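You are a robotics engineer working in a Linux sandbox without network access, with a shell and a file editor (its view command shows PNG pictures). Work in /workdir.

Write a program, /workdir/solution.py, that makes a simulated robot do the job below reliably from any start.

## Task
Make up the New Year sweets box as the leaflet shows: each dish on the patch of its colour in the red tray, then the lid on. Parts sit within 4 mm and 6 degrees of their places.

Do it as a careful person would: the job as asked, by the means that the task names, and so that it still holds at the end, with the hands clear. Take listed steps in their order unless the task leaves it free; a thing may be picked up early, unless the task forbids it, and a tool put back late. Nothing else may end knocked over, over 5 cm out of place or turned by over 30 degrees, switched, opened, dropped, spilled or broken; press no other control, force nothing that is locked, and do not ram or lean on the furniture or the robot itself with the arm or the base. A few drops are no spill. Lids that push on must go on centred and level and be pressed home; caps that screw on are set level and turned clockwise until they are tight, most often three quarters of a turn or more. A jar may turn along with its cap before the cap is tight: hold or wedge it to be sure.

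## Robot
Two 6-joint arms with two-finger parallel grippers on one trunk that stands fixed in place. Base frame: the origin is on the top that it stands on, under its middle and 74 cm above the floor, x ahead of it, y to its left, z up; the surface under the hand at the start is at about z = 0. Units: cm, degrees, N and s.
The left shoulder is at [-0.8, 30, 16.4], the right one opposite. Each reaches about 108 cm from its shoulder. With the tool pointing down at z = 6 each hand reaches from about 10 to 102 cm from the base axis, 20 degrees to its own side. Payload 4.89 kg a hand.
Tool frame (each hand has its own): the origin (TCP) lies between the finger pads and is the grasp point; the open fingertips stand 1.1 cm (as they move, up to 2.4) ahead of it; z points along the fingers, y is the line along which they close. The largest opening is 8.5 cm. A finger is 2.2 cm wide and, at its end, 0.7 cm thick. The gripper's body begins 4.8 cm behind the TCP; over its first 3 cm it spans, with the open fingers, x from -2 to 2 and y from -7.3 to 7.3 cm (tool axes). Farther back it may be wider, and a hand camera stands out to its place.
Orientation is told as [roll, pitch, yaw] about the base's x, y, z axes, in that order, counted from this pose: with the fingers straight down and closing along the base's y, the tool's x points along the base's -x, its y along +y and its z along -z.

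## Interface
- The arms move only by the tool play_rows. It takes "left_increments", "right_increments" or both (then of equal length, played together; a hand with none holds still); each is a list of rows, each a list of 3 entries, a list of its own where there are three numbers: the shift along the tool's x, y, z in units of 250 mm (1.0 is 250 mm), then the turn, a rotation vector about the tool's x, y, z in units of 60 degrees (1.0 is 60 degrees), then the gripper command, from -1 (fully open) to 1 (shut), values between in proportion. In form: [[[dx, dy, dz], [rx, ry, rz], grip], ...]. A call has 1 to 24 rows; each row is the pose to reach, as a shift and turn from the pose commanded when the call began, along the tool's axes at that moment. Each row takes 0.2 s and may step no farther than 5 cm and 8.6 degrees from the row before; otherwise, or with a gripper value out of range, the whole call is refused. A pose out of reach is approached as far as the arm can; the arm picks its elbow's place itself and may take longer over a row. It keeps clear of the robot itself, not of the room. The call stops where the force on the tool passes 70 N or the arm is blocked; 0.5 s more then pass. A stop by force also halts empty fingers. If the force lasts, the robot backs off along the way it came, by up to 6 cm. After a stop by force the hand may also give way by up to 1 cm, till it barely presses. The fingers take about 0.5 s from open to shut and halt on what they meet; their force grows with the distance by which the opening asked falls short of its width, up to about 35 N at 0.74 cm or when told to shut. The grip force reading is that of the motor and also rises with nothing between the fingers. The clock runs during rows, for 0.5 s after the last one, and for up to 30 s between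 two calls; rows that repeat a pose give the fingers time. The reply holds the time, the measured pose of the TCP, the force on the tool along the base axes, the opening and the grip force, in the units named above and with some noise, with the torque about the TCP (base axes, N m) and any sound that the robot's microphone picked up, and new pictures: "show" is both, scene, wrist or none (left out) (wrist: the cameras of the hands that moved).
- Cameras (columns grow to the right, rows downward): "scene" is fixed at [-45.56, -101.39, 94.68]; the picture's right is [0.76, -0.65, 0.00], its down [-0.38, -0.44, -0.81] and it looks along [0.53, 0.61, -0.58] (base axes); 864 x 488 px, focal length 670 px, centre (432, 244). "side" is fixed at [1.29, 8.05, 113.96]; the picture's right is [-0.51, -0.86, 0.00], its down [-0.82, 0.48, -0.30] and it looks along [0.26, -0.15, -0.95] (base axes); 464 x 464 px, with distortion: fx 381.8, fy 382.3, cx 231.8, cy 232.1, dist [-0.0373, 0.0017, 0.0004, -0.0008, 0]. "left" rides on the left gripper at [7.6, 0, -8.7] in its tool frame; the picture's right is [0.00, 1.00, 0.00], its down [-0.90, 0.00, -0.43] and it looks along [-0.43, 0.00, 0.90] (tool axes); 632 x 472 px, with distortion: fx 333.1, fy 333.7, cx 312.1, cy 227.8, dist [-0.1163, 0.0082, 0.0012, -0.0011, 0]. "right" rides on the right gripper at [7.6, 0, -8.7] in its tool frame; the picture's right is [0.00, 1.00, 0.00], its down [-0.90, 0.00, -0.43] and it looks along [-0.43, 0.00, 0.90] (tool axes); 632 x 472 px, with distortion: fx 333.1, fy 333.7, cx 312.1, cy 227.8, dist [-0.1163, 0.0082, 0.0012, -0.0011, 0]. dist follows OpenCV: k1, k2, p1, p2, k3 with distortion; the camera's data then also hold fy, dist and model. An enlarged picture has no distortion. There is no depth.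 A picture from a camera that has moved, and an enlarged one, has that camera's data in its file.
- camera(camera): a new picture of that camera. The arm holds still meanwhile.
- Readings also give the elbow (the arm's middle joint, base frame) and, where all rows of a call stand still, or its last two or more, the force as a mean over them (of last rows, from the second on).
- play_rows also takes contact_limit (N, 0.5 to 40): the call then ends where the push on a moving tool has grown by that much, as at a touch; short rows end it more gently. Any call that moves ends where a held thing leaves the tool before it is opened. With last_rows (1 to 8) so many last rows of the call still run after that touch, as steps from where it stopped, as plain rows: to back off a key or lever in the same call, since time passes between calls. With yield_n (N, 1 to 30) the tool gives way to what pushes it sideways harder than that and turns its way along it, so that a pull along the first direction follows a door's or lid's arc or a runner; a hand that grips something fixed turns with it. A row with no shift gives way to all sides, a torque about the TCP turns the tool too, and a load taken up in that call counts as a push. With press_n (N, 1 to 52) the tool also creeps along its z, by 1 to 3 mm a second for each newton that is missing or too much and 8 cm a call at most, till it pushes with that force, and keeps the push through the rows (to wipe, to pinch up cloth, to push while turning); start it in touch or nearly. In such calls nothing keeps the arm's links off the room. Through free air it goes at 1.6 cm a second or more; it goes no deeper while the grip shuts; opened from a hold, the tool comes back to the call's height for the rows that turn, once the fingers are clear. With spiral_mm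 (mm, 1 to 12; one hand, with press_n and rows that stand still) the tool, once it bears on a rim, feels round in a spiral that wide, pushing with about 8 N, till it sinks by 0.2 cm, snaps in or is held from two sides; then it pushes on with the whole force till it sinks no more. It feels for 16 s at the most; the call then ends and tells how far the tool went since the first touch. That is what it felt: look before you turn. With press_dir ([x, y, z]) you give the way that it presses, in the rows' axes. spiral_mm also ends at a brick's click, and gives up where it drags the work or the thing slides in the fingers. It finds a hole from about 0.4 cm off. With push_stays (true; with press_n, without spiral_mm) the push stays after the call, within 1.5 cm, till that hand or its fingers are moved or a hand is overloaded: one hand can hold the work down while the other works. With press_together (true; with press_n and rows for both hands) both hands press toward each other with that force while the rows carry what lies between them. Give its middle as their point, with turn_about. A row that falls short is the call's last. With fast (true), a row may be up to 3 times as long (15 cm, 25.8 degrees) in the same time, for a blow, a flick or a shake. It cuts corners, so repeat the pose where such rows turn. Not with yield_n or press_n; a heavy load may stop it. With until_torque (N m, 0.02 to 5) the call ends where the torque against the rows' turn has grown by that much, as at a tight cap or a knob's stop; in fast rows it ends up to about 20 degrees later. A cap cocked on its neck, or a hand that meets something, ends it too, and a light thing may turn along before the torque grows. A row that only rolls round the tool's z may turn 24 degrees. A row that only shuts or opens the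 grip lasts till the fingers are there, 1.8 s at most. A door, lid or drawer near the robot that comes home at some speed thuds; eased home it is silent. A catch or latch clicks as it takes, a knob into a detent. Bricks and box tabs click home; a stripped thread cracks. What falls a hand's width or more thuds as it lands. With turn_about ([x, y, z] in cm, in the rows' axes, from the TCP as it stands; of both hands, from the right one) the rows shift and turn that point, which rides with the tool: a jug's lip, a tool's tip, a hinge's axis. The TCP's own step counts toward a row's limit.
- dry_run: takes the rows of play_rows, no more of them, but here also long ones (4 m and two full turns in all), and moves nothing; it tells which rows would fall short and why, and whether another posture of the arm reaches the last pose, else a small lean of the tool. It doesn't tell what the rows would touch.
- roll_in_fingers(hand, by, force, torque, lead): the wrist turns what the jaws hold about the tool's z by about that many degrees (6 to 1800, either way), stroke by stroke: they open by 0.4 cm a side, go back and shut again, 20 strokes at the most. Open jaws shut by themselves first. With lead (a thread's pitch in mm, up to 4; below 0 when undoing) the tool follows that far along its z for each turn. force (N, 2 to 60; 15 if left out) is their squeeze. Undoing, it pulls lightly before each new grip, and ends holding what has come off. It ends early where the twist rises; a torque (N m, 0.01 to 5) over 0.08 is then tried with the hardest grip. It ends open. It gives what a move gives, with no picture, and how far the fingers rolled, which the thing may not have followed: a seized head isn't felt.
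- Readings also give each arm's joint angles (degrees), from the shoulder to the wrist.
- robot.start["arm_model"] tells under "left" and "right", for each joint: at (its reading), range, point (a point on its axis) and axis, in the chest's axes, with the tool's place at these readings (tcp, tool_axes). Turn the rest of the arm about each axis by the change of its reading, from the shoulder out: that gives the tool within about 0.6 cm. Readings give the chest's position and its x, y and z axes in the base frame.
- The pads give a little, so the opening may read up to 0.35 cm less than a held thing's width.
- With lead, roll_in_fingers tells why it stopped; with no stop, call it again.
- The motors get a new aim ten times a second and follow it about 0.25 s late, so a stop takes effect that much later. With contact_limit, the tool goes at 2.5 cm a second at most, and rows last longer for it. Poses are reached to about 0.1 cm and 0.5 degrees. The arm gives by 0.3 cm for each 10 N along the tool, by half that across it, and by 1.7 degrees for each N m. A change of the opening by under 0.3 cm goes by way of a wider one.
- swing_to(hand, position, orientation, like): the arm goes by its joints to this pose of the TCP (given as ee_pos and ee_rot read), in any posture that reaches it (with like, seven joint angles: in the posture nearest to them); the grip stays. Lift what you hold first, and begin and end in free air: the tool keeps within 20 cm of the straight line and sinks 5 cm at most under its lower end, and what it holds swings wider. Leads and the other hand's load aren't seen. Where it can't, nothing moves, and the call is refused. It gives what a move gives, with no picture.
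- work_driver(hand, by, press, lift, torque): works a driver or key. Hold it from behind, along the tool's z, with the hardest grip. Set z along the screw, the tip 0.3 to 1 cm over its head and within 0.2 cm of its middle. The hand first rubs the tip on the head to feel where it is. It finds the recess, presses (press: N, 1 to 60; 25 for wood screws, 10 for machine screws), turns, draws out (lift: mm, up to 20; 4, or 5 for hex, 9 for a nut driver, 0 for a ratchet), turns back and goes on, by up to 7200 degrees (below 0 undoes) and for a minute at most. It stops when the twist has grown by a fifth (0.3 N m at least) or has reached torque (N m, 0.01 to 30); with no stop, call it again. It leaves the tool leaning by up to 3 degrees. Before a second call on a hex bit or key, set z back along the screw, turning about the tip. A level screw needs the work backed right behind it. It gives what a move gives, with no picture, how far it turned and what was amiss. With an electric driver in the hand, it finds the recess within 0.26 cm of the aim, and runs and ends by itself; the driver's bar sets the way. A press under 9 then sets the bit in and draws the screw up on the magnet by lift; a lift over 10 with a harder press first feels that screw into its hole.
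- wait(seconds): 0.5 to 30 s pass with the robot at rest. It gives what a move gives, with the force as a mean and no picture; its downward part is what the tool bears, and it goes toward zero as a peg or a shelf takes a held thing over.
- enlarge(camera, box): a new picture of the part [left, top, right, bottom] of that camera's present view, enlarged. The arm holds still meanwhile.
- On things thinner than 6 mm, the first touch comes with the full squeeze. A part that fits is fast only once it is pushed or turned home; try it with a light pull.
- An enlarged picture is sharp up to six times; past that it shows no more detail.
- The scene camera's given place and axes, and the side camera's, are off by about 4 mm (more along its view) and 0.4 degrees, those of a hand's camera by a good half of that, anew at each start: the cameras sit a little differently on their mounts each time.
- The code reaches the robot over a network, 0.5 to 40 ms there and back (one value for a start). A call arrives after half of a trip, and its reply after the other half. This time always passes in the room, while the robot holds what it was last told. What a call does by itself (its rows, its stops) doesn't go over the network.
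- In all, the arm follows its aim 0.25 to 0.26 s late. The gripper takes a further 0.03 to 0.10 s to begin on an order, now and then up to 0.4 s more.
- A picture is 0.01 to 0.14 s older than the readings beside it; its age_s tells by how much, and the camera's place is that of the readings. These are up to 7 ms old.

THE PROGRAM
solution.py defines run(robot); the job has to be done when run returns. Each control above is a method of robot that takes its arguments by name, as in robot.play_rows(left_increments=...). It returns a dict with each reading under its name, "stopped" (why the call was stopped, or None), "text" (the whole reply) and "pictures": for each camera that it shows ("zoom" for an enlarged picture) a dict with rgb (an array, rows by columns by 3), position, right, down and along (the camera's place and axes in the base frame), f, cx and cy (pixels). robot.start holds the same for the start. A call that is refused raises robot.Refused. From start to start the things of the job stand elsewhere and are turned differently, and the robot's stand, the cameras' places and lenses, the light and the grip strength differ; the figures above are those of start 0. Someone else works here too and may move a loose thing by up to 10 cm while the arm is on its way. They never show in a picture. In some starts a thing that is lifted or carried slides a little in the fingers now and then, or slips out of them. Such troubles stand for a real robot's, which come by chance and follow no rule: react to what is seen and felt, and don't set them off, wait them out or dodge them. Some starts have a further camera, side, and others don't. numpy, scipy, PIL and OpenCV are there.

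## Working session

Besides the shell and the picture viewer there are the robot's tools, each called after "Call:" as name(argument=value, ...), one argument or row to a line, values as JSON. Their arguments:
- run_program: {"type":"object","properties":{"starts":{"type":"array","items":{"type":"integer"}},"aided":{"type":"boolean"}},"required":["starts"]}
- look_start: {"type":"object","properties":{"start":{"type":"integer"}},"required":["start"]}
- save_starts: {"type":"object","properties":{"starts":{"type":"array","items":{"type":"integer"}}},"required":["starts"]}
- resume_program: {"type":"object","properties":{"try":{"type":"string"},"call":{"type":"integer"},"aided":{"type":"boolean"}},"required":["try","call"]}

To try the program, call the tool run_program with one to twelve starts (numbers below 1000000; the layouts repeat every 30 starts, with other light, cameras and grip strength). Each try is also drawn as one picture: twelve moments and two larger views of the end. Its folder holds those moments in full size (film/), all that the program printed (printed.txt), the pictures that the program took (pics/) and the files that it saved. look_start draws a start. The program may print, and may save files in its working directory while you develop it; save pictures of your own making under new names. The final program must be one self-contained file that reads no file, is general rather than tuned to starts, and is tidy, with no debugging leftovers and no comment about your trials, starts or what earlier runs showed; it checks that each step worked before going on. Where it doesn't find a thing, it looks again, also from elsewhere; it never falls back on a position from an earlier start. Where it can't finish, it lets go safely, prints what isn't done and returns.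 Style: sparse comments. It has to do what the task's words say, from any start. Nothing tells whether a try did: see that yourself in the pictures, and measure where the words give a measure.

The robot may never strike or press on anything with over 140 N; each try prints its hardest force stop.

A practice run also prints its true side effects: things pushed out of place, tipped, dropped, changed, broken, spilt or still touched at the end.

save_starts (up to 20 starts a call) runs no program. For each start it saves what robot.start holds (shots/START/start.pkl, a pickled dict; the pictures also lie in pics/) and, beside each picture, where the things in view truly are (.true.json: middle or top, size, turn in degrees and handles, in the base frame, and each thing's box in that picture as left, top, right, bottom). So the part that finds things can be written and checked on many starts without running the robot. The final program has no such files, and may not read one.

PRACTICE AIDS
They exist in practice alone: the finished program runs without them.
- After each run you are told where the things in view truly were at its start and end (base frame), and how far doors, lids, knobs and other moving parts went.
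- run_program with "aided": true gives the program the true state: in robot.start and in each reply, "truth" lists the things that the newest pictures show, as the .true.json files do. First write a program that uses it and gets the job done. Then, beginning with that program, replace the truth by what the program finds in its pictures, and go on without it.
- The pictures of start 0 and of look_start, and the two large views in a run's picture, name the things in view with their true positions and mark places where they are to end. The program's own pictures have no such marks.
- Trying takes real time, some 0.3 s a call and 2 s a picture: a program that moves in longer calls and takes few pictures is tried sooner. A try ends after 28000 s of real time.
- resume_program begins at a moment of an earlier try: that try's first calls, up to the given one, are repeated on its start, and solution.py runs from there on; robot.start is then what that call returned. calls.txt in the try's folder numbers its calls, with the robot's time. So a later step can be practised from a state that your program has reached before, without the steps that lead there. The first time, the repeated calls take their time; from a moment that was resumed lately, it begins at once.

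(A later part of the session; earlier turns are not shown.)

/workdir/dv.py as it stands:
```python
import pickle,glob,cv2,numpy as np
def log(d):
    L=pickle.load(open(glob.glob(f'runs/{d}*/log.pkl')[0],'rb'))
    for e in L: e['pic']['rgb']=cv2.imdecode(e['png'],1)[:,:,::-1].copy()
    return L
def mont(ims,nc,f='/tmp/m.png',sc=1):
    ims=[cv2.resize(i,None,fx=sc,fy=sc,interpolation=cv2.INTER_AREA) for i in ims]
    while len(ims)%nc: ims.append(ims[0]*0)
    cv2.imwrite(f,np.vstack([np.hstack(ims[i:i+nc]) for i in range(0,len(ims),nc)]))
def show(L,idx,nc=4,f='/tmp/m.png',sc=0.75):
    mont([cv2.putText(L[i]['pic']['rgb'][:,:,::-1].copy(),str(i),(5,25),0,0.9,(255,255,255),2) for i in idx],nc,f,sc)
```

Call:
run_program(
  starts=[0,8,6,19,1,26],
  aided=true,
)

```text
start 0: the program ran to its end; ended at 318 s after 290 calls; force stops 0; side effects: none; picture: runs/013_start0/film.png
truly, at the start (base frame, cm): pink petal dish middle [13.9, -16.7, 1.9], turned -17.0 degrees; yellow petal dish middle [22.3, 25.6, 1.9], turned -102.0 degrees; green petal dish middle [36.3, 9.9, 1.9], turned 163.0 degrees; blue petal dish middle [20.6, -30.6, 1.9], turned -98.0 degrees; purple petal dish middle [11.8, 6.2, 1.9], turned -99.0 degrees; round centre dish middle [43.2, 25.6, 1.9], turned 164.0 degrees; gift tray lid middle [37.4, -35.1, 3.6], turned 0.0 degrees; leaflet middle [62.4, -8.0, 13.3], turned -90.0 degrees; round gift tray middle [32.0, -8.0, 1.1], turned -90.0 degrees; matcha biscuit pack middle [45.4, -85.7, 1.1], turned -99.0 degrees
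truly, at the end (base frame, cm): pink petal dish middle [37.8, -8.0, 2.5], turned -1.0 degrees; yellow petal dish middle [33.9, -2.4, 2.5], turned 72.0 degrees; green petal dish middle [27.3, -4.5, 2.5], turned 144.0 degrees; blue petal dish middle [27.3, -11.5, 2.5], turned -144.0 degrees; purple petal dish middle [33.9, -13.5, 2.5], turned -72.0 degrees; round centre dish middle [32.1, -8.0, 2.5], turned 164.0 degrees; gift tray lid middle [32.0, -8.1, 4.2], turned 0.0 degrees
] t=224 look left pick/g/calibrate [33.1 -5.1 12.9] gap 8.51
  [46] t=228 look left pick/confirm/note [36.2 10.  11.5] gap 7.23
  [47] t=229 look left pick/confirm/note [36.1 10.2  5.7] gap 7.23
  [48] t=236 look left g/pick/feel_and_see [36.1  9.9  5.1] gap 5.59
   held green [-0.06 -0.02 -0.02] 0
place ['left', 'green'] t=236
  [49] t=239 look left g/place/feel_and_see [27.2 -4.7  9.1] gap 5.59
   held green [ 0.06  0.02 -0.02] 0
  [50] t=242 look left g/place/feel_and_see [27.1 -4.3  6.4] gap 5.59
   held green [-0.1   0.    0.01] 1
    play left to [27.24 -4.44  4.1 ] at [27.2  -4.44  4.55] ['contact_limit'] F [-0.7, 0.0, 0.2] gap 5.59 stopped in row 8 (left hand): the force on the tool changed by as much as was asked; the commanded pose now li []
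  [51] t=250 look left g/place/note [27.2 -4.3 12. ] gap 6.39
fit_part ['centre'] t=250
pick ['centre'] t=250
  [52] t=255 look left pick/confirm/note [43.3 25.6 12.3] gap 7.4
  [53] t=256 look left pick/confirm/note [43.3 25.6  6. ] gap 7.4
  [54] t=261 look left g/pick/feel_and_see [43.2 25.6  5.8] gap 5.78
   held centre [ 0.03  0.03 -0.05] 0
place ['left', 'centre'] t=261
  [55] t=266 look left g/place/feel_and_see [31.9 -8.1  9.9] gap 5.78
   held centre [ 0.05 -0.04 -0.04] 0
  [56] t=270 look left g/place/feel_and_see [31.9 -8.   7.4] gap 5.78
   held centre [-0.06 -0.01 -0.02] 0
  [57] t=276 look left g/place/note [32. -8. 14.] gap 6.55
fit_part ['lid'] t=276
pick ['lid'] t=276
  [58] t=288 look right pick/confirm/note [ 37.4 -35.1  15. ] gap 5.08
  [59] t=289 look right pick/confirm/note [ 37.3 -35.    9.8] gap 5.08
  [60] t=295 look right g/pick/feel_and_see [ 37.5 -35.1   8.8] gap 2.83
   held lid [-0.15 -0.05 -0.15] 0
place ['right', 'lid'] t=295
  [61] t=299 look right g/place/feel_and_see [32.1 -8.  13.1] gap 2.83
   held lid [ 0.03 -0.01  0.08] 0
  [62] t=304 look right g/place/feel_and_see [32.  -7.9 10.3] gap 2.83
   held lid [-0.01  0.07 -0.02] 0
    play right to [32.12 -8.02  7.89] at [32.12 -8.1   8.3 ] ['contact_limit'] F [-0.2, -0.9, 1.3] gap 2.83 stopped in row 8 (right hand): the force on the tool changed by as much as was asked; the commanded pose now l []
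    play right to [32.12 -8.1   8.3 ] at [32.12 -8.09  8.3 ] ['press_n', 'press_dir'] F [-2.1, -2.4, 7.6] gap 2.83  []
    play right to [32.11 -8.11 15.81] at [32.25 -8.17 15.4 ] [] F [-0.3, 0.0, 0.0] gap 3.67  []
  [63] t=314 look right g/place/note [32.2 -8.2 15.4] gap 3.67
The sweets box is made up.
real 436 s cpu 12 s looks 64

start 8: the program ran to its end; ended at 64 s after 60 calls; force stops 0; side effects: none; picture: runs/013_start8/film.png
truly, at the start (base frame, cm): pink petal dish middle [12.5, -25.1, 1.9], turned -16.0 degrees; yellow petal dish middle [23.5, 22.1, 1.9], turned 155.0 degrees; green petal dish middle [37.9, 11.5, 1.9], turned -104.0 degrees; blue petal dish middle [19.9, -42.9, 1.9], turned -172.0 degrees; purple petal dish middle [48.5, 22.6, 1.9], turned -44.0 degrees; round centre dish middle [32.7, 36.9, 1.9], turned -136.0 degrees; gift tray lid middle [41.9, -31.7, 3.6], turned -88.0 degrees; leaflet middle [62.4, -8.0, 13.3], turned -90.0 degrees; matcha biscuit pack middle [34.2, -85.9, 1.1], turned -84.0 degrees; round gift tray middle [32.0, -8.0, 1.1], turned -90.0 degrees; matcha biscuit pack middle [45.3, -85.8, 1.1], turned -99.0 degrees; strawberry biscuit pack middle [23.6, -85.6, 1.1], turned -79.0 degrees
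truly, at the end (base frame, cm): pink petal dish middle [12.5, -25.1, 1.9], turned -16.0 degrees; yellow petal dish middle [23.5, 22.1, 1.9], turned 155.0 degrees; green petal dish middle [37.9, 11.5, 1.9], turned -104.0 degrees; blue petal dish middle [19.9, -42.9, 1.9], turned -172.0 degrees; purple petal dish middle [33.8, -13.5, 2.5], turned -72.0 degrees; round centre dish middle [32.7, 36.9, 1.9], turned -136.0 degrees; gift tray lid middle [41.9, -31.7, 3.6], turned -88.0 degrees; round gift tray middle [32.0, -8.0, 1.1], turned -90.0 degrees; leaflet middle [62.4, -8.0, 13.3], turned -90.0 degrees
ue', 'green', 'centre', 'lid')] t=3
  [0] t=10 look left g/survey/note [37.9 31.  34. ] gap 8.53
  [1] t=12 look left g/survey/note [26. 12. 32.] gap 8.53
  [2] t=14 look left g/survey/note [36. 33. 32.] gap 8.53
  [3] t=20 look right g/survey/note [ 37.9 -31.   34. ] gap 8.53
  [4] t=22 look right g/survey/note [ 34.  -12.   33.9] gap 8.53
  [5] t=24 look right g/survey/note [ 26.  -12.1  32.1] gap 8.53
fit_part ['purple'] t=24
pick ['purple'] t=24
calibrate ['left'] t=24
  [6] t=32 look left pick/g/calibrate [ 33.1 -10.9  12.8] gap 8.53
  [7] t=36 look left pick/g/calibrate [35.2 -8.  12.8] gap 8.53
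  [8] t=39 look left pick/g/calibrate [33.  -5.  12.8] gap 8.53
  [9] t=44 look left pick/confirm/note [48.6 22.5 11.4] gap 7.24
  [10] t=46 look left pick/confirm/note [48.7 22.5  5.9] gap 7.24
  [11] t=51 look left g/pick/feel_and_see [48.5 22.6  5.1] gap 5.57
   held purple [ 0.08  0.03 -0.02] 0
place ['left', 'purple'] t=51
  [12] t=56 look left g/place/feel_and_see [ 33.9 -13.8   9.1] gap 5.57
   held purple [0.02 0.   0.01] 0
  [13] t=59 look left g/place/feel_and_see [ 33.7 -13.7   6.5] gap 5.57
   held purple [-0.06 -0.04  0.01] 0
    play left to [ 33.81 -13.71   4.07] at [ 33.8  -13.68   4.55] ['contact_limit'] F [0.0, -0.3, 1.1] gap 5.57 stopped in row 7 (left hand): the force on the tool changed by as much as was asked; the commanded pose now li []
  [14] t=64 look left g/place/note [ 33.8 -13.7  12. ] gap 6.4
fit_part ['yellow'] t=64
pick ['yellow'] t=64
calibrate ['right'] t=64
the left arm finds no way back
pick ['yellow'] t=64
calibrate ['right'] t=64
the left arm finds no way back
pick ['yellow'] t=64
calibrate ['right'] t=64
the left arm finds no way back
pick ['yellow'] t=64
calibrate ['right'] t=64
the left arm finds no way back
pick ['yellow'] t=64
calibrate ['right'] t=64
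the left arm finds no way back
pick ['yellow'] t=64
calibrate ['right'] t=64
the left arm finds no way back
pick ['yellow'] t=64
calibrate ['right'] t=64
the left arm finds no way back
pick ['yellow'] t=64
calibrate ['right'] t=64
the left arm finds no way back
pick ['yellow'] t=64
calibrate ['right'] t=64
the left arm finds no way back
pick ['yellow'] t=64
calibrate ['right'] t=64
the left arm finds no way back
pick ['yellow'] t=64
calibrate ['right'] t=64
the left arm finds no way back
pick ['yellow'] t=64
calibrate ['right'] t=64
the left arm finds no way back
the left arm finds no way back
Not done: yellow, pink, blue, green, centre, lid
real 97 s cpu 17 s looks 15

start 6: the program ran to its end; ended at 350 s after 309 calls; force stops 0; side effects: none; picture: runs/013_start6/film.png
truly, at the start (base frame, cm): pink petal dish middle [11.2, 1.8, 1.9], turned -37.0 degrees; yellow petal dish middle [23.7, 49.1, 1.9], turned -156.0 degrees; green petal dish middle [36.2, 29.7, 1.9], turned -160.0 degrees; blue petal dish middle [24.1, -24.6, 1.9], turned 178.0 degrees; purple petal dish middle [18.0, 29.5, 1.9], turned -4.0 degrees; round centre dish middle [39.2, 54.6, 1.9], turned 47.0 degrees; gift tray lid middle [44.4, -18.5, 3.6], turned -86.0 degrees; leaflet middle [57.2, 18.1, 13.3], turned -87.0 degrees; round gift tray middle [32.0, 12.0, 1.1], turned -90.0 degrees
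truly, at the end (base frame, cm): pink petal dish middle [39.2, 10.5, 4.5], turned -15.0 degrees; yellow petal dish middle [33.9, 17.5, 2.5], turned 71.0 degrees; green petal dish middle [36.2, 29.7, 1.9], turned -160.0 degrees; blue petal dish middle [24.1, -24.6, 1.9], turned 178.0 degrees; purple petal dish middle [33.7, 6.3, 2.5], turned -73.0 degrees; round centre dish middle [39.2, 54.6, 1.9], turned 47.0 degrees; gift tray lid middle [44.4, -18.5, 3.6], turned -86.0 degrees
[0.4, -0.3, -0.7] gap 7.24  []
the fingers did not close on the pink part
pick ['pink'] t=287
  [50] t=289 look left pick/confirm/note [39.2 11.1 14. ] gap 7.24
  [51] t=290 look left pick/confirm/note [39.3 10.8  8.5] gap 7.24
    play left to [39.21 10.81  6.47] at [39.15 10.94  6.91] [] F [-7.1, 5.4, 13.2] gap 6.32  []
    play left to [39.29 10.89 14.36] at [39.33 10.76 13.7 ] [] F [0.5, 0.3, -0.5] gap 7.13  []
the fingers did not close on the pink part
pick ['pink'] t=297
  [52] t=300 look left pick/confirm/note [39.2 10.7 14.2] gap 7.25
  [53] t=301 look left pick/confirm/note [39.3 10.6  8.5] gap 7.25
    play left to [39.26 10.56  6.47] at [39.21 10.64  6.48] ['contact_limit'] F [0.6, 0.5, 0.1] gap 7.26 stopped in row 6 (left hand): the force on the tool changed by as much as was asked; the commanded pose now li []
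the fingers did not get round the pink part
pick ['pink'] t=306
  [54] t=309 look left pick/confirm/note [39.2 10.6 13.9] gap 7.22
  [55] t=310 look left pick/confirm/note [39.3 10.4  8.5] gap 7.22
    play left to [39.17 10.61 14.48] at [39.19 10.71 13.82] [] F [-0.5, -0.6, -0.1] gap 7.26  []
the fingers did not close on the pink part
pick ['pink'] t=317
  [56] t=319 look left pick/confirm/note [39.4 10.5 14. ] gap 7.26
  [57] t=320 look left pick/confirm/note [39.4 10.6  8.4] gap 7.26
    play left to [39.36 10.46  6.47] at [39.36 10.34  6.68] ['contact_limit'] F [-0.2, -1.1, 0.5] gap 7.26 stopped in row 7 (left hand): the force on the tool changed by as much as was asked; the commanded pose now li []
the fingers did not get round the pink part
pick ['pink'] t=326
  [58] t=328 look left pick/confirm/note [39.3 10.4 13.9] gap 7.17
  [59] t=329 look left pick/confirm/note [39.2 10.5  8.6] gap 7.17
    play left to [39.36 10.46  6.47] at [39.33 10.41  6.74] ['contact_limit'] F [-0.5, -0.3, 0.3] gap 7.25 stopped in row 6 (left hand): the force on the tool changed by as much as was asked; the commanded pose now li []
the fingers did not get round the pink part
pick ['pink'] t=336
  [60] t=338 look left pick/confirm/note [39.3 10.4 13.9] gap 7.24
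  [61] t=339 look left pick/confirm/note [39.2 10.6  8.4] gap 7.24
    play left to [39.36 10.46  6.47] at [39.48 10.35  6.87] ['contact_limit'] F [-0.2, -0.4, 0.6] gap 7.24 stopped in row 7 (left hand): the force on the tool changed by as much as was asked; the commanded pose now li []
the fingers did not get round the pink part
Not done: pink, blue, green, centre, lid
real 449 s cpu 12 s looks 62

start 19: the program ran to its end; ended at 408 s after 343 calls; force stops 0; side effects: none; picture: runs/013_start19/film.png
truly, at the start (base frame, cm): pink petal dish middle [-0.4, -13.4, 1.9], turned 86.0 degrees; yellow petal dish middle [22.6, 45.3, 1.9], turned -139.0 degrees; green petal dish middle [40.2, 26.7, 1.9], turned -118.0 degrees; blue petal dish middle [15.1, -21.0, 1.9], turned 94.0 degrees; purple petal dish middle [2.4, 19.9, 1.9], turned -157.0 degrees; round centre dish middle [18.7, 27.6, 1.9], turned 132.0 degrees; gift tray lid middle [35.3, -23.6, 3.6], turned -88.0 degrees; leaflet middle [57.4, 7.0, 13.3], turned -90.0 degrees; round gift tray middle [27.0, 7.0, 1.1], turned -90.0 degrees
truly, at the end (base frame, cm): pink petal dish middle [32.8, 7.1, 2.5], turned 0.0 degrees; yellow petal dish middle [28.9, 12.5, 2.5], turned 72.0 degrees; green petal dish middle [22.2, 10.4, 2.5], turned 144.0 degrees; blue petal dish middle [22.3, 3.5, 2.5], turned -144.0 degrees; purple petal dish middle [28.8, 1.4, 2.5], turned -72.0 degrees; round centre dish middle [27.0, 6.9, 2.5], turned 130.0 degrees; gift tray lid middle [27.0, 7.1, 4.2], turned -88.0 degrees
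se is now the measured one
put_down ['left'] t=306
inspect ['green'] t=309
  [55] t=315 look left g/inspect/note [38.8 30.1 16.8] gap 6.44
pick ['green'] t=315
  [56] t=322 look left pick/confirm/note [37.8 31.  11.4] gap 7.23
  [57] t=323 look left pick/confirm/note [37.8 31.1  6. ] gap 7.23
  [58] t=329 look left g/pick/feel_and_see [37.8 31.1  5. ] gap 5.6
   held green [-0.09  0.01 -0.03] 0
place ['left', 'green'] t=329
  [59] t=332 look left g/place/feel_and_see [22.2 10.5  9.1] gap 5.6
   held green [ 0.06 -0.1   0.01] 0
  [60] t=336 look left g/place/feel_and_see [22.1 10.5  6.5] gap 5.6
   held green [-0.06  0.09 -0.07] 0
    play left to [22.15 10.48  4.16] at [22.14 10.49  4.55] ['contact_limit'] F [0.4, 0.1, 0.8] gap 5.6 stopped in row 8 (left hand): the force on the tool changed by as much as was asked; the commanded pose now li []
  [61] t=344 look left g/place/note [22.2 10.5 12.1] gap 6.41
fit_part ['centre'] t=344
pick ['centre'] t=344
  [62] t=356 look right pick/confirm/note [18.7 27.7 12.3] gap 7.42
  [63] t=357 look right pick/confirm/note [18.7 27.6  5.8] gap 7.42
  [64] t=362 look right g/pick/feel_and_see [18.7 27.6  5.9] gap 5.77
   held centre [0.02 0.01 0.01] 0
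place ['right', 'centre'] t=362
  [65] t=366 look right g/place/feel_and_see [27.   7.1 10.1] gap 5.77
   held centre [ 0.08  0.02 -0.01] 0
  [66] t=370 look right g/place/feel_and_see [26.9  7.   7.4] gap 5.77
   held centre [-0.02  0.03 -0.01] 0
  [67] t=376 look right g/place/note [26.9  6.9 14. ] gap 6.62
fit_part ['lid'] t=376
pick ['lid'] t=376
  [68] t=380 look right pick/confirm/note [ 35.5 -23.6  14.9] gap 5.13
  [69] t=381 look right pick/confirm/note [ 35.3 -23.6   9.9] gap 5.13
  [70] t=387 look right g/pick/feel_and_see [ 35.3 -23.6   8.8] gap 2.8
   held lid [ 0.   -0.   -0.01] 0
place ['right', 'lid'] t=387
  [71] t=391 look right g/place/feel_and_see [27.2  7.  12.8] gap 2.8
   held lid [0.06 0.   0.05] 0
  [72] t=395 look right g/place/feel_and_see [27.   7.  10.2] gap 2.8
   held lid [-0.01  0.02 -0.06] 0
    play right to [26.96  6.97  7.82] at [26.98  7.05  8.2 ] ['contact_limit'] F [-0.6, -0.9, -0.5] gap 2.8 stopped in row 8 (right hand): the force on the tool changed by as much as was asked; the commanded pose now l []
    play right to [26.98  7.05  8.2 ] at [26.98  7.06  8.2 ] ['press_n', 'press_dir'] F [-2.2, -2.3, 9.3] gap 2.8  []
  [73] t=402 look right g/place/note [27.1  7.  15.4] gap 3.66
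The sweets box is made up.
real 522 s cpu 15 s looks 74

start 1: the program ran to its end; ended at 123 s after 153 calls; force stops 0; side effects: none; picture: runs/013_start1/film.png
truly, at the start (base frame, cm): pink petal dish middle [23.8, -21.0, 1.9], turned 178.0 degrees; yellow petal dish middle [11.2, 26.7, 1.9], turned -122.0 degrees; green petal dish middle [43.2, 22.3, 1.9], turned 125.0 degrees; blue petal dish middle [25.1, -40.4, 1.9], turned 104.0 degrees; purple petal dish middle [28.8, 24.7, 1.9], turned -130.0 degrees; round centre dish middle [42.3, 35.8, 1.9], turned 126.0 degrees; gift tray lid middle [51.6, -31.8, 3.6], turned 92.0 degrees; leaflet middle [61.2, 3.2, 13.3], turned -88.0 degrees
truly, at the end (base frame, cm): pink petal dish middle [23.8, -21.0, 1.9], turned 178.0 degrees; yellow petal dish middle [33.8, 7.6, 2.5], turned 72.0 degrees; green petal dish middle [43.2, 22.3, 1.9], turned 125.0 degrees; blue petal dish middle [25.1, -40.4, 1.9], turned 104.0 degrees; purple petal dish middle [33.8, -3.6, 2.5], turned -72.0 degrees; round centre dish middle [42.3, 35.8, 1.9], turned 126.0 degrees; gift tray lid middle [51.6, -31.8, 3.6], turned 92.0 degrees; round gift tray middle [32.0, 2.0, 1.1], turned -90.0 degrees; leaflet middle [61.2, 3.2, 13.3], turned -88.0 degrees
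.0], [32.0, 8.0, 37.0], [30.0, 16.0, 56.0]]
    dry_run no left [[33.8, 7.8, 18.0], [32.0, 8.0, 18.0], [30.0, 16.0, 56.0]]
    dry_run no left [[33.8, 7.8, 18.0], [32.0, 8.0, 56.0], [30.0, 16.0, 56.0]]
the left arm finds no way back
pick ['pink'] t=119
calibrate ['right'] t=119
    dry_run no left [[33.8, 7.8, 18.0], [30.0, 16.0, 56.0]]
    dry_run no left [[33.8, 7.8, 18.0], [32.0, 8.0, 37.0], [30.0, 16.0, 56.0]]
    dry_run no left [[33.8, 7.8, 18.0], [32.0, 8.0, 18.0], [30.0, 16.0, 56.0]]
    dry_run no left [[33.8, 7.8, 18.0], [32.0, 8.0, 56.0], [30.0, 16.0, 56.0]]
the left arm finds no way back
pick ['pink'] t=119
calibrate ['right'] t=119
    dry_run no left [[33.8, 7.8, 18.0], [30.0, 16.0, 56.0]]
    dry_run no left [[33.8, 7.8, 18.0], [32.0, 8.0, 37.0], [30.0, 16.0, 56.0]]
    dry_run no left [[33.8, 7.8, 18.0], [32.0, 8.0, 18.0], [30.0, 16.0, 56.0]]
    dry_run no left [[33.8, 7.8, 18.0], [32.0, 8.0, 56.0], [30.0, 16.0, 56.0]]
the left arm finds no way back
pick ['pink'] t=119
calibrate ['right'] t=119
    dry_run no left [[33.8, 7.8, 18.0], [30.0, 16.0, 56.0]]
    dry_run no left [[33.8, 7.8, 18.0], [32.0, 8.0, 37.0], [30.0, 16.0, 56.0]]
    dry_run no left [[33.8, 7.8, 18.0], [32.0, 8.0, 18.0], [30.0, 16.0, 56.0]]
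    dry_run no left [[33.8, 7.8, 18.0], [32.0, 8.0, 56.0], [30.0, 16.0, 56.0]]
the left arm finds no way back
pick ['pink'] t=119
calibrate ['right'] t=119
    dry_run no left [[33.8, 7.8, 18.0], [30.0, 16.0, 56.0]]
    dry_run no left [[33.8, 7.8, 18.0], [32.0, 8.0, 37.0], [30.0, 16.0, 56.0]]
    dry_run no left [[33.8, 7.8, 18.0], [32.0, 8.0, 18.0], [30.0, 16.0, 56.0]]
    dry_run no left [[33.8, 7.8, 18.0], [32.0, 8.0, 56.0], [30.0, 16.0, 56.0]]
the left arm finds no way back
pick ['pink'] t=119
calibrate ['right'] t=119
    dry_run no left [[33.8, 7.8, 18.0], [30.0, 16.0, 56.0]]
    dry_run no left [[33.8, 7.8, 18.0], [32.0, 8.0, 37.0], [30.0, 16.0, 56.0]]
    dry_run no left [[33.8, 7.8, 18.0], [32.0, 8.0, 18.0], [30.0, 16.0, 56.0]]
    dry_run no left [[33.8, 7.8, 18.0], [32.0, 8.0, 56.0], [30.0, 16.0, 56.0]]
the left arm finds no way back
    dry_run no left [[33.8, 7.8, 18.0], [30.0, 16.0, 56.0]]
    dry_run no left [[33.8, 7.8, 18.0], [32.0, 8.0, 37.0], [30.0, 16.0, 56.0]]
    dry_run no left [[33.8, 7.8, 18.0], [32.0, 8.0, 18.0], [30.0, 16.0, 56.0]]
    dry_run no left [[33.8, 7.8, 18.0], [32.0, 8.0, 56.0], [30.0, 16.0, 56.0]]
the left arm finds no way back
Not done: pink, blue, green, centre, lid
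real 188 s cpu 9 s looks 24

start 26: the program ran to its end; ended at 382 s after 336 calls; force stops 0; side effects: none; picture: runs/013_start26/film.png
truly, at the start (base frame, cm): pink petal dish middle [31.7, -23.3, 1.9], turned 133.0 degrees; yellow petal dish middle [9.0, 25.0, 1.9], turned -24.0 degrees; green petal dish middle [34.2, 26.5, 1.9], turned 76.0 degrees; blue petal dish middle [22.1, -37.1, 1.9], turned 22.0 degrees; purple petal dish middle [20.0, 19.6, 1.9], turned 19.0 degrees; round centre dish middle [34.0, 15.3, 1.9], turned 172.0 degrees; gift tray lid middle [40.7, -43.0, 3.6], turned 167.0 degrees; leaflet middle [56.6, -4.3, 13.3], turned -88.0 degrees; round gift tray middle [27.0, -3.0, 1.1], turned -90.0 degrees
truly, at the end (base frame, cm): pink petal dish middle [32.9, -3.1, 2.5], turned 0.0 degrees; yellow petal dish middle [28.9, 2.6, 2.5], turned 72.0 degrees; green petal dish middle [22.2, 0.4, 2.5], turned 144.0 degrees; blue petal dish middle [22.2, -6.4, 2.5], turned -145.0 degrees; purple petal dish middle [28.8, -8.6, 2.5], turned -72.0 degrees; round centre dish middle [27.0, -3.0, 2.5], turned 173.0 degrees; gift tray lid middle [27.0, -3.0, 4.2], turned 167.0 degrees
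t pick/confirm/note [34.1 15.3 12.3] gap 7.46
  [58] t=313 look left pick/confirm/note [33.8 15.2  5.7] gap 7.46
  [59] t=318 look left g/pick/feel_and_see [34.  15.4  5.9] gap 5.72
   held centre [-0.05  0.03 -0.08] 0
place ['left', 'centre'] t=318
    play left to [27.04 -3.03 10.08] at [33.64 14.21 10.07] [] F [-0.7, 0.1, 0.3] gap 0.01 stopped in row 3 (left hand): the held thing left the tool; the commanded pose is now the measured one []
the left arm stopped: stopped in row 3 (left hand): the held thing left the tool; the commanded pose is now the measured one
put_down ['left'] t=320
inspect ['centre'] t=323
  [60] t=324 look left g/inspect/note [36.5 14.3 16.9] gap 6.64
pick ['centre'] t=324
  [61] t=327 look left pick/confirm/note [33.9 15.8 12.2] gap 7.44
  [62] t=328 look left pick/confirm/note [34.  15.8  5.9] gap 7.44
  [63] t=334 look left g/pick/feel_and_see [33.9 15.6  5.8] gap 5.71
   held centre [ 0.1   0.08 -0.01] 0
place ['left', 'centre'] t=334
    play left to [26.89 -3.07 10.01] at [26.67 -3.34 10.1 ] [] F [-0.2, -0.1, 0.5] gap 0.0 stopped in row 8 (left hand): the held thing left the tool; the commanded pose is now the measured one []
the left arm stopped: stopped in row 8 (left hand): the held thing left the tool; the commanded pose is now the measured one
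put_down ['left'] t=338
inspect ['centre'] t=340
  [64] t=348 look right g/inspect/note [27.6 -3.3 26.6] gap 6.43
fit_part ['lid'] t=348
pick ['lid'] t=348
  [65] t=354 look right pick/confirm/note [ 40.7 -43.   15.1] gap 5.18
  [66] t=355 look right pick/confirm/note [ 40.7 -43.    9.8] gap 5.18
  [67] t=360 look right g/pick/feel_and_see [ 40.6 -43.    8.8] gap 2.78
   held lid [ 0.03  0.02 -0.01] 0
place ['right', 'lid'] t=360
  [68] t=365 look right g/place/feel_and_see [27.  -2.9 13. ] gap 2.78
   held lid [-0.04 -0.    0.02] 0
  [69] t=370 look right g/place/feel_and_see [27.  -3.1 10.2] gap 2.78
   held lid [-0.01 -0.03 -0.03] 0
    play right to [26.99 -3.    7.82] at [26.97 -2.95  8.22] ['contact_limit'] F [-1.3, -0.7, -2.5] gap 2.78 stopped in row 7 (right hand): the force on the tool changed by as much as was asked; the commanded pose now l []
    play right to [26.97 -2.95  8.22] at [26.95 -3.04  8.2 ] ['press_n', 'press_dir'] F [-2.4, -1.6, 8.4] gap 2.78  []
    play right to [26.94 -3.05 15.7 ] at [26.94 -2.93 15.24] [] F [0.0, 0.2, 0.2] gap 3.54  []
  [70] t=378 look right g/place/note [26.9 -2.9 15.2] gap 3.54
The sweets box is made up.
real 508 s cpu 15 s looks 71
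```

```bash
cd /workdir; cat > ev.sh <<'EOF'
#!/bin/bash
grep -v -e '^  \[' -e 'held .* [01]$' -e 'changed by as much' -e '^fit_part' "$1"/printed.txt | cut -c1-${2:-200}
EOF
chmod +x ev.sh; for s in 0 6 19 26; do echo == $s; ./ev.sh runs/013_start$s | head -60; done
```

```text
== 0
survey [('corner', 'leaflet', 'tray', 'purple', 'yellow', 'pink', 'blue', 'green', 'centre', 'lid')] t=2
pick ['purple'] t=25
calibrate ['right'] t=25
place ['right', 'purple'] t=50
pick ['yellow'] t=66
inspect ['yellow'] t=73
the right arm finds no way back
pick ['yellow'] t=76
the yellow part has moved
pick ['yellow'] t=80
place ['right', 'yellow'] t=90
pick ['pink'] t=111
place ['right', 'pink'] t=125
pick ['blue'] t=142
slide ['blue'] t=142
    play right to [ 23.18 -20.92   6.14] at [ 23.15 -20.86   6.14] ['press_n', 'press_dir'] F [0.4, -1.2, 3.6] gap 0.01  []
pick ['blue'] t=161
place ['right', 'blue'] t=173
    play right to [ 27.07 -11.52   9.25] at [ 23.33 -20.34   9.26] [] F [-0.1, 0.1, 0.1] gap 0.01 stopped in row 3 (right hand): the held thing left the tool; the commanded pose is now the measured on
the right arm stopped: stopped in row 3 (right hand): the held thing left the tool; the commanded pose is now the measured one
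put_down ['right'] t=175
inspect ['blue'] t=178
pick ['blue'] t=179
place ['right', 'blue'] t=189
pick ['green'] t=206
calibrate ['left'] t=206
place ['left', 'green'] t=236
pick ['centre'] t=250
place ['left', 'centre'] t=261
pick ['lid'] t=276
place ['right', 'lid'] t=295
    play right to [32.12 -8.1   8.3 ] at [32.12 -8.09  8.3 ] ['press_n', 'press_dir'] F [-2.1, -2.4, 7.6] gap 2.83  []
    play right to [32.11 -8.11 15.81] at [32.25 -8.17 15.4 ] [] F [-0.3, 0.0, 0.0] gap 3.67  []
The sweets box is made up.
real 436 s cpu 12 s looks 64
== 6
survey [('corner', 'leaflet', 'tray', 'purple', 'yellow', 'pink', 'blue', 'green', 'centre', 'lid')] t=2
pick ['purple'] t=24
calibrate ['right'] t=24
place ['right', 'purple'] t=51
pick ['yellow'] t=66
slide ['yellow'] t=66
    play left to [34.48 45.89  6.37] at [34.53 45.98  6.37] ['press_n', 'press_dir'] F [-0.3, 0.1, 4.0] gap 0.0  []
pick ['yellow'] t=90
calibrate ['left'] t=90
place ['left', 'yellow'] t=117
pick ['pink'] t=134
slide ['pink'] t=134
    play left to [11.5   1.59  7.44] at [11.21  1.29  7.48] [] F [1.0, -0.6, -0.2] gap 0.0  []
    play left to [14.48  4.39  6.44] at [14.52  4.36  6.45] ['press_n', 'press_dir'] F [-0.7, -1.1, 3.4] gap 0.0  []
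pick ['pink'] t=148
place ['left', 'pink'] t=164
the pink part does not go down into its place
put_down ['left'] t=201
inspect ['pink'] t=209
pick ['pink'] t=218
place ['right', 'pink'] t=233
    play right to [38.02 12.08  9.23] at [38.21 12.48  9.63] [] F [-3.5, 4.7, 9.5] gap 0.36  []
the pink part has slipped from the fingers
put_down ['right'] t=236
    play right to [38.25 12.56 17.37] at [38.21 12.27 16.68] [] F [0.7, 0.0, -0.1] gap 6.42  []
inspect ['pink'] t=240
pick ['pink'] t=251
    play left to [39.32 10.55 14.47] at [39.18 10.84 14.12] [] F [-0.4, 1.0, -0.8] gap 7.2  []
the fingers did not close on the pink part
pick ['pink'] t=264
    play left to [39.12 10.88  6.46] at [39.17 10.89  7.  ] [] F [-2.8, 2.3, 14.3] gap 6.09  []
    play left to [39.27 10.85 14.51] at [39.25 10.79 14.01] [] F [0.2, -0.5, 0.5] gap 6.87  []
the fingers did not close on the pink part
pick ['pink'] t=275
    play left to [39.33 11.1   6.52] at [39.19 11.13  6.9 ] [] F [-8.4, 4.2, 13.6] gap 6.45  []
    play left to [39.35 11.05 14.39] at [39.39 10.72 14.04] [] F [0.4, -0.3, -0.7] gap 7.24  []
the fingers did not close on the pink part
pick ['pink'] t=287
    play left to [39.21 10.81  6.47] at [39.15 10.94  6.91] [] F [-7.1, 5.4, 13.2] gap 6.32  []
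    play left to [39.29 10.89 14.36] at [39.33 10.76 13.7 ] [] F [0.5, 0.3, -0.5] gap 7.13  []
the fingers did not close on the pink part
pick ['pink'] t=297
the fingers did not get round the pink part
pick ['pink'] t=306
    play left to [39.17 10.61 14.48] at [39.19 10.71 13.82] [] F [-0.5, -0.6, -0.1] gap 7.26  []
the fingers did not close on the pink part
pick ['pink'] t=317
the fingers did not get round the pink part
pick ['pink'] t=326
the fingers did not get round the pink part
pick ['pink'] t=336
the fingers did not get round the pink part
Not done: pink, blue, green, centre, lid
real 449 s cpu 12 s looks 62
== 19
survey [('corner', 'leaflet', 'tray', 'purple', 'yellow', 'pink', 'blue', 'green', 'centre', 'lid')] t=2
pick ['purple'] t=19
slide ['purple'] t=19
    play left to [ 2.92 13.96  6.33] at [ 2.87 13.96  6.32] ['press_n', 'press_dir'] F [-0.9, 0.5, 4.0] gap 0.0  []
pick ['purple'] t=37
calibrate ['left'] t=37
place ['left', 'purple'] t=67
    play left to [ 3.72 14.08  9.23] at [ 3.75 14.08  9.2 ] [] F [0.1, 0.8, -0.2] gap 0.02 stopped in row 3 (left hand): the held thing left the tool; the commanded pose is now the measured one []
the left arm stopped: stopped in row 3 (left hand): the held thing left the tool; the commanded pose is now the measured one
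put_down ['left'] t=69
inspect ['purple'] t=72
pick ['purple'] t=74
place ['left', 'purple'] t=84
pick ['yellow'] t=114
calibrate ['right'] t=114
slide ['yellow'] t=133
    play left to [34.47 45.1   6.42] at [34.43 45.05  6.43] ['press_n', 'press_dir'] F [-1.9, 0.3, 4.1] gap 0.0  []
pick ['yellow'] t=158
place ['left', 'yellow'] t=174
pick ['pink'] t=191
place ['right', 'pink'] t=210
pick ['blue'] t=226
place ['left', 'blue'] t=253
pick ['green'] t=280
the green part has moved
pick ['green'] t=288
place ['left', 'green'] t=304
    play left to [36.08 30.13  9.28] at [35.97 30.11  9.38] [] F [-1.0, 0.0, -0.6] gap 0.0 stopped in row 3 (left hand): the held thing left the tool; the commanded pose is now the measured one []
the left arm stopped: stopped in row 3 (left hand): the held thing left the tool; the commanded pose is now the measured one
put_down ['left'] t=306
inspect ['green'] t=309
pick ['green'] t=315
place ['left', 'green'] t=329
pick ['centre'] t=344
place ['right', 'centre'] t=362
pick ['lid'] t=376
place ['right', 'lid'] t=387
    play right to [26.98  7.05  8.2 ] at [26.98  7.06  8.2 ] ['press_n', 'press_dir'] F [-2.2, -2.3, 9.3] gap 2.8  []
The sweets box is made up.
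real 522 s cpu 15 s looks 74
== 26
survey [('corner', 'leaflet', 'tray', 'purple', 'yellow', 'pink', 'blue', 'green', 'centre', 'lid')] t=2
pick ['purple'] t=22
calibrate ['right'] t=22
place ['right', 'purple'] t=54
pick ['yellow'] t=79
slide ['yellow'] t=79
    play left to [23.   16.15  6.29] at [22.92 16.2   6.27] ['press_n', 'press_dir'] F [-0.4, 0.8, 5.5] gap 0.0  []
pick ['yellow'] t=102
calibrate ['left'] t=102
    dry_run no left [[23.1, 17.0, 12.0], [23.1, 17.0, 11.4], [23.1, 17.0, 3.9]]
    dry_run no left [[24.0, 16.0, 12.4], [23.1, 17.0, 12.0], [23.1, 17.0, 11.4], [23.1, 17.0, 3.9]]
    dry_run no left [[24.0, 16.0, 12.9], [23.1, 17.0, 12.0], [23.1, 17.0, 11.4], [23.1, 17.0, 3.9]]
    dry_run no left [[24.0, 16.0, 12.0], [23.1, 17.0, 12.0], [23.1, 17.0, 11.4], [23.1, 17.0, 3.9]]
place ['left', 'yellow'] t=124
    dry_run no left [[23.1, 17.0, 9.1], [28.9, 2.8, 9.1], [28.9, 2.8, 4.4]]
    dry_run no left [[23.1, 17.0, 9.1], [24.0, 16.0, 9.1], [28.9, 2.8, 9.1], [28.9, 2.8, 4.4]]
    dry_run no left [[23.1, 17.0, 9.1], [24.0, 16.0, 9.1], [28.9, 2.8, 9.1], [28.9, 2.8, 4.4]]
    dry_run no left [[23.1, 17.0, 9.1], [24.0, 16.0, 9.1], [28.9, 2.8, 9.1], [28.9, 2.8, 4.4]]
no way to the tray with the yellow part
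put_down ['left'] t=124
inspect ['yellow'] t=131
pick ['yellow'] t=135
place ['left', 'yellow'] t=150
pick ['pink'] t=166
place ['right', 'pink'] t=183
    play right to [ 31.58 -23.19   9.14] at [ 31.52 -23.19   9.19] [] F [-0.4, -1.1, -0.1] gap 0.0 stopped in row 3 (right hand): the held thing left the tool; the commanded pose is now the measured o
the right arm stopped: stopped in row 3 (right hand): the held thing left the tool; the commanded pose is now the measured one
put_down ['right'] t=185
inspect ['pink'] t=188
pick ['pink'] t=190
place ['right', 'pink'] t=201
pick ['blue'] t=217
slide ['blue'] t=217
    play right to [ 31.01 -28.44   6.44] at [ 30.91 -28.42   6.43] ['press_n', 'press_dir'] F [-0.6, -1.4, 4.5] gap 0.0  []
pick ['blue'] t=239
place ['right', 'blue'] t=252
pick ['green'] t=273
place ['left', 'green'] t=291
pick ['centre'] t=306
place ['left', 'centre'] t=318
    play left to [27.04 -3.03 10.08] at [33.64 14.21 10.07] [] F [-0.7, 0.1, 0.3] gap 0.01 stopped in row 3 (left hand): the held thing left the tool; the commanded pose is now the measured one []
the left arm stopped: stopped in row 3 (left hand): the held thing left the tool; the commanded pose is now the measured one
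put_down ['left'] t=320
inspect ['centre'] t=323
pick ['centre'] t=324
place ['left', 'centre'] t=334
    play left to [26.89 -3.07 10.01] at [26.67 -3.34 10.1 ] [] F [-0.2, -0.1, 0.5] gap 0.0 stopped in row 8 (left hand): the held thing left the tool; the commanded pose is now the measured one []
the left arm stopped: stopped in row 8 (left hand): the held thing left the tool; the commanded pose is now the measured one
put_down ['left'] t=338
inspect ['centre'] t=340
pick ['lid'] t=348
place ['right', 'lid'] t=360
    play right to [26.97 -2.95  8.22] at [26.95 -3.04  8.2 ] ['press_n', 'press_dir'] F [-2.4, -1.6, 8.4] gap 2.78  []
    play right to [26.94 -3.05 15.7 ] at [26.94 -2.93 15.24] [] F [0.0, 0.2, 0.2] gap 3.54  []
The sweets box is made up.
real 508 s cpu 15 s looks 71
```

```bash
cd /workdir && grep -n -A45 "pick \['pink'\] t=148" runs/013_start6/printed.txt | cut -c1-170; grep -h "held" runs/013_*/printed.txt | grep -v play | awk '{ if ($NF>0) print }'; python3 - <<'EOF'
from dv import *
L=log('013_start6'); 
idx=[i for i,e in enumerate(L) if e['part']=='pink'][:16]; print(idx); show(L,idx)
EOF
```

```text
57:pick ['pink'] t=148
58-  [29] t=157 look left pick/confirm/note [14.3  4.4 11.4] gap 7.18
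59-  [30] t=158 look left pick/confirm/note [14.1  4.6  5.8] gap 7.18
60-  [31] t=164 look left g/pick/feel_and_see [14.1  4.5  5.3] gap 5.59
61-   held pink [ 0.06 -0.07 -0.09] 0
62-place ['left', 'pink'] t=164
63-  [32] t=168 look left g/place/feel_and_see [38.3 12.1  9.1] gap 5.59
64-   held pink [-0.06 -0.01 -0.03] 0
65-  [33] t=173 look left g/place/feel_and_see [38.1 12.2  6.6] gap 5.56
66-   held pink [-0.02  0.27 -0.41] 0
67-    play left to [38.06 11.75  4.6 ] at [38.01 11.72  6.09] ['contact_limit'] F [0.0, 0.7, -1.4] gap 5.56 stopped in row 5 (left hand): the force on the tool changed b
68-  [34] t=179 look left g/place/feel_and_see [38.1 11.9  7. ] gap 5.56
69-   held pink [-0.01 -0.04  0.04] 0
70-  [35] t=184 look left g/place/feel_and_see [38.2 11.9  7. ] gap 5.56
71-   held pink [ 0.03  0.   -0.01] 0
72-    play left to [38.03 11.79  4.57] at [38.01 11.83  5.34] ['contact_limit'] F [-0.5, 0.0, -1.1] gap 5.56 stopped in row 7 (left hand): the force on the tool changed 
73-  [36] t=188 look left g/place/feel_and_see [38.  11.8  6.4] gap 5.56
74-   held pink [ 0.05 -0.05 -0.03] 0
75-  [37] t=191 look left g/place/feel_and_see [38. 12.  7.] gap 5.56
76-   held pink [-0.06  0.05  0.02] 0
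77-    play left to [38.04 11.8   4.58] at [38.07 11.71  6.09] ['contact_limit'] F [0.0, -0.8, -0.4] gap 5.56 stopped in row 5 (left hand): the force on the tool changed 
78-  [38] t=198 look left g/place/feel_and_see [38.  11.7  6.9] gap 5.56
79-   held pink [-0.02 -0.03 -0.  ] 0
80-the pink part does not go down into its place
81-put_down ['left'] t=201
82-    play left to [41.15 -0.12  3.88] at [41.19 -0.2   4.41] ['contact_limit'] F [0.2, -0.3, 0.5] gap 5.56 stopped in row 4 (left hand): the force on the tool changed b
83-inspect ['pink'] t=209
84-  [39] t=218 look right g/inspect/note [43.9 -0.1 16.9] gap 6.4
85-pick ['pink'] t=218
86-  [40] t=225 look right pick/confirm/note [41.3  0.1 11.4] gap 7.22
87-  [41] t=226 look right pick/confirm/note [41.6  0.1  5.9] gap 7.22
88-  [42] t=233 look right g/pick/feel_and_see [41.2 -0.   5. ] gap 5.6
89-   held pink [ 0.04 -0.08 -0.06] 0
90-place ['right', 'pink'] t=233
91-    play right to [38.02 12.08  9.23] at [38.21 12.48  9.63] [] F [-3.5, 4.7, 9.5] gap 0.36  []
92-the pink part has slipped from the fingers
93-put_down ['right'] t=236
94-    play right to [38.25 12.56 17.37] at [38.21 12.27 16.68] [] F [0.7, 0.0, -0.1] gap 6.42  []
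95-inspect ['pink'] t=240
96-  [43] t=251 look left g/inspect/note [44.  10.7 15.7] gap 6.41
97-pick ['pink'] t=251
98-  [44] t=256 look left pick/confirm/note [39.3 10.7 14.3] gap 7.22
99-  [45] t=257 look left pick/confirm/note [39.  10.7  8.6] gap 7.22
100-    play left to [39.32 10.55 14.47] at [39.18 10.84 14.12] [] F [-0.4, 1.0, -0.8] gap 7.2  []
101-the fingers did not close on the pink part
102-pick ['pink'] t=264
the right arm stopped: stopped in row 3 (right hand): the held thing left the tool; the commanded pose is now the measured one
   held green [-0.1   0.    0.01] 1
   held yellow [-0.04 -0.06 -0.08] 1
   held yellow [ 0.01 -0.03 -0.03] 1
   held yellow [-0.07  0.07  0.09] 1
the left arm stopped: stopped in row 3 (left hand): the held thing left the tool; the commanded pose is now the measured one
the left arm stopped: stopped in row 3 (left hand): the held thing left the tool; the commanded pose is now the measured one
the right arm stopped: stopped in row 3 (right hand): the held thing left the tool; the commanded pose is now the measured one
the left arm stopped: stopped in row 3 (left hand): the held thing left the tool; the commanded pose is now the measured one
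the left arm stopped: stopped in row 8 (left hand): the held thing left the tool; the commanded pose is now the measured one
[27, 28, 29, 30, 31, 32, 33, 34, 35, 36, 37, 38, 39, 40, 41, 42]
```

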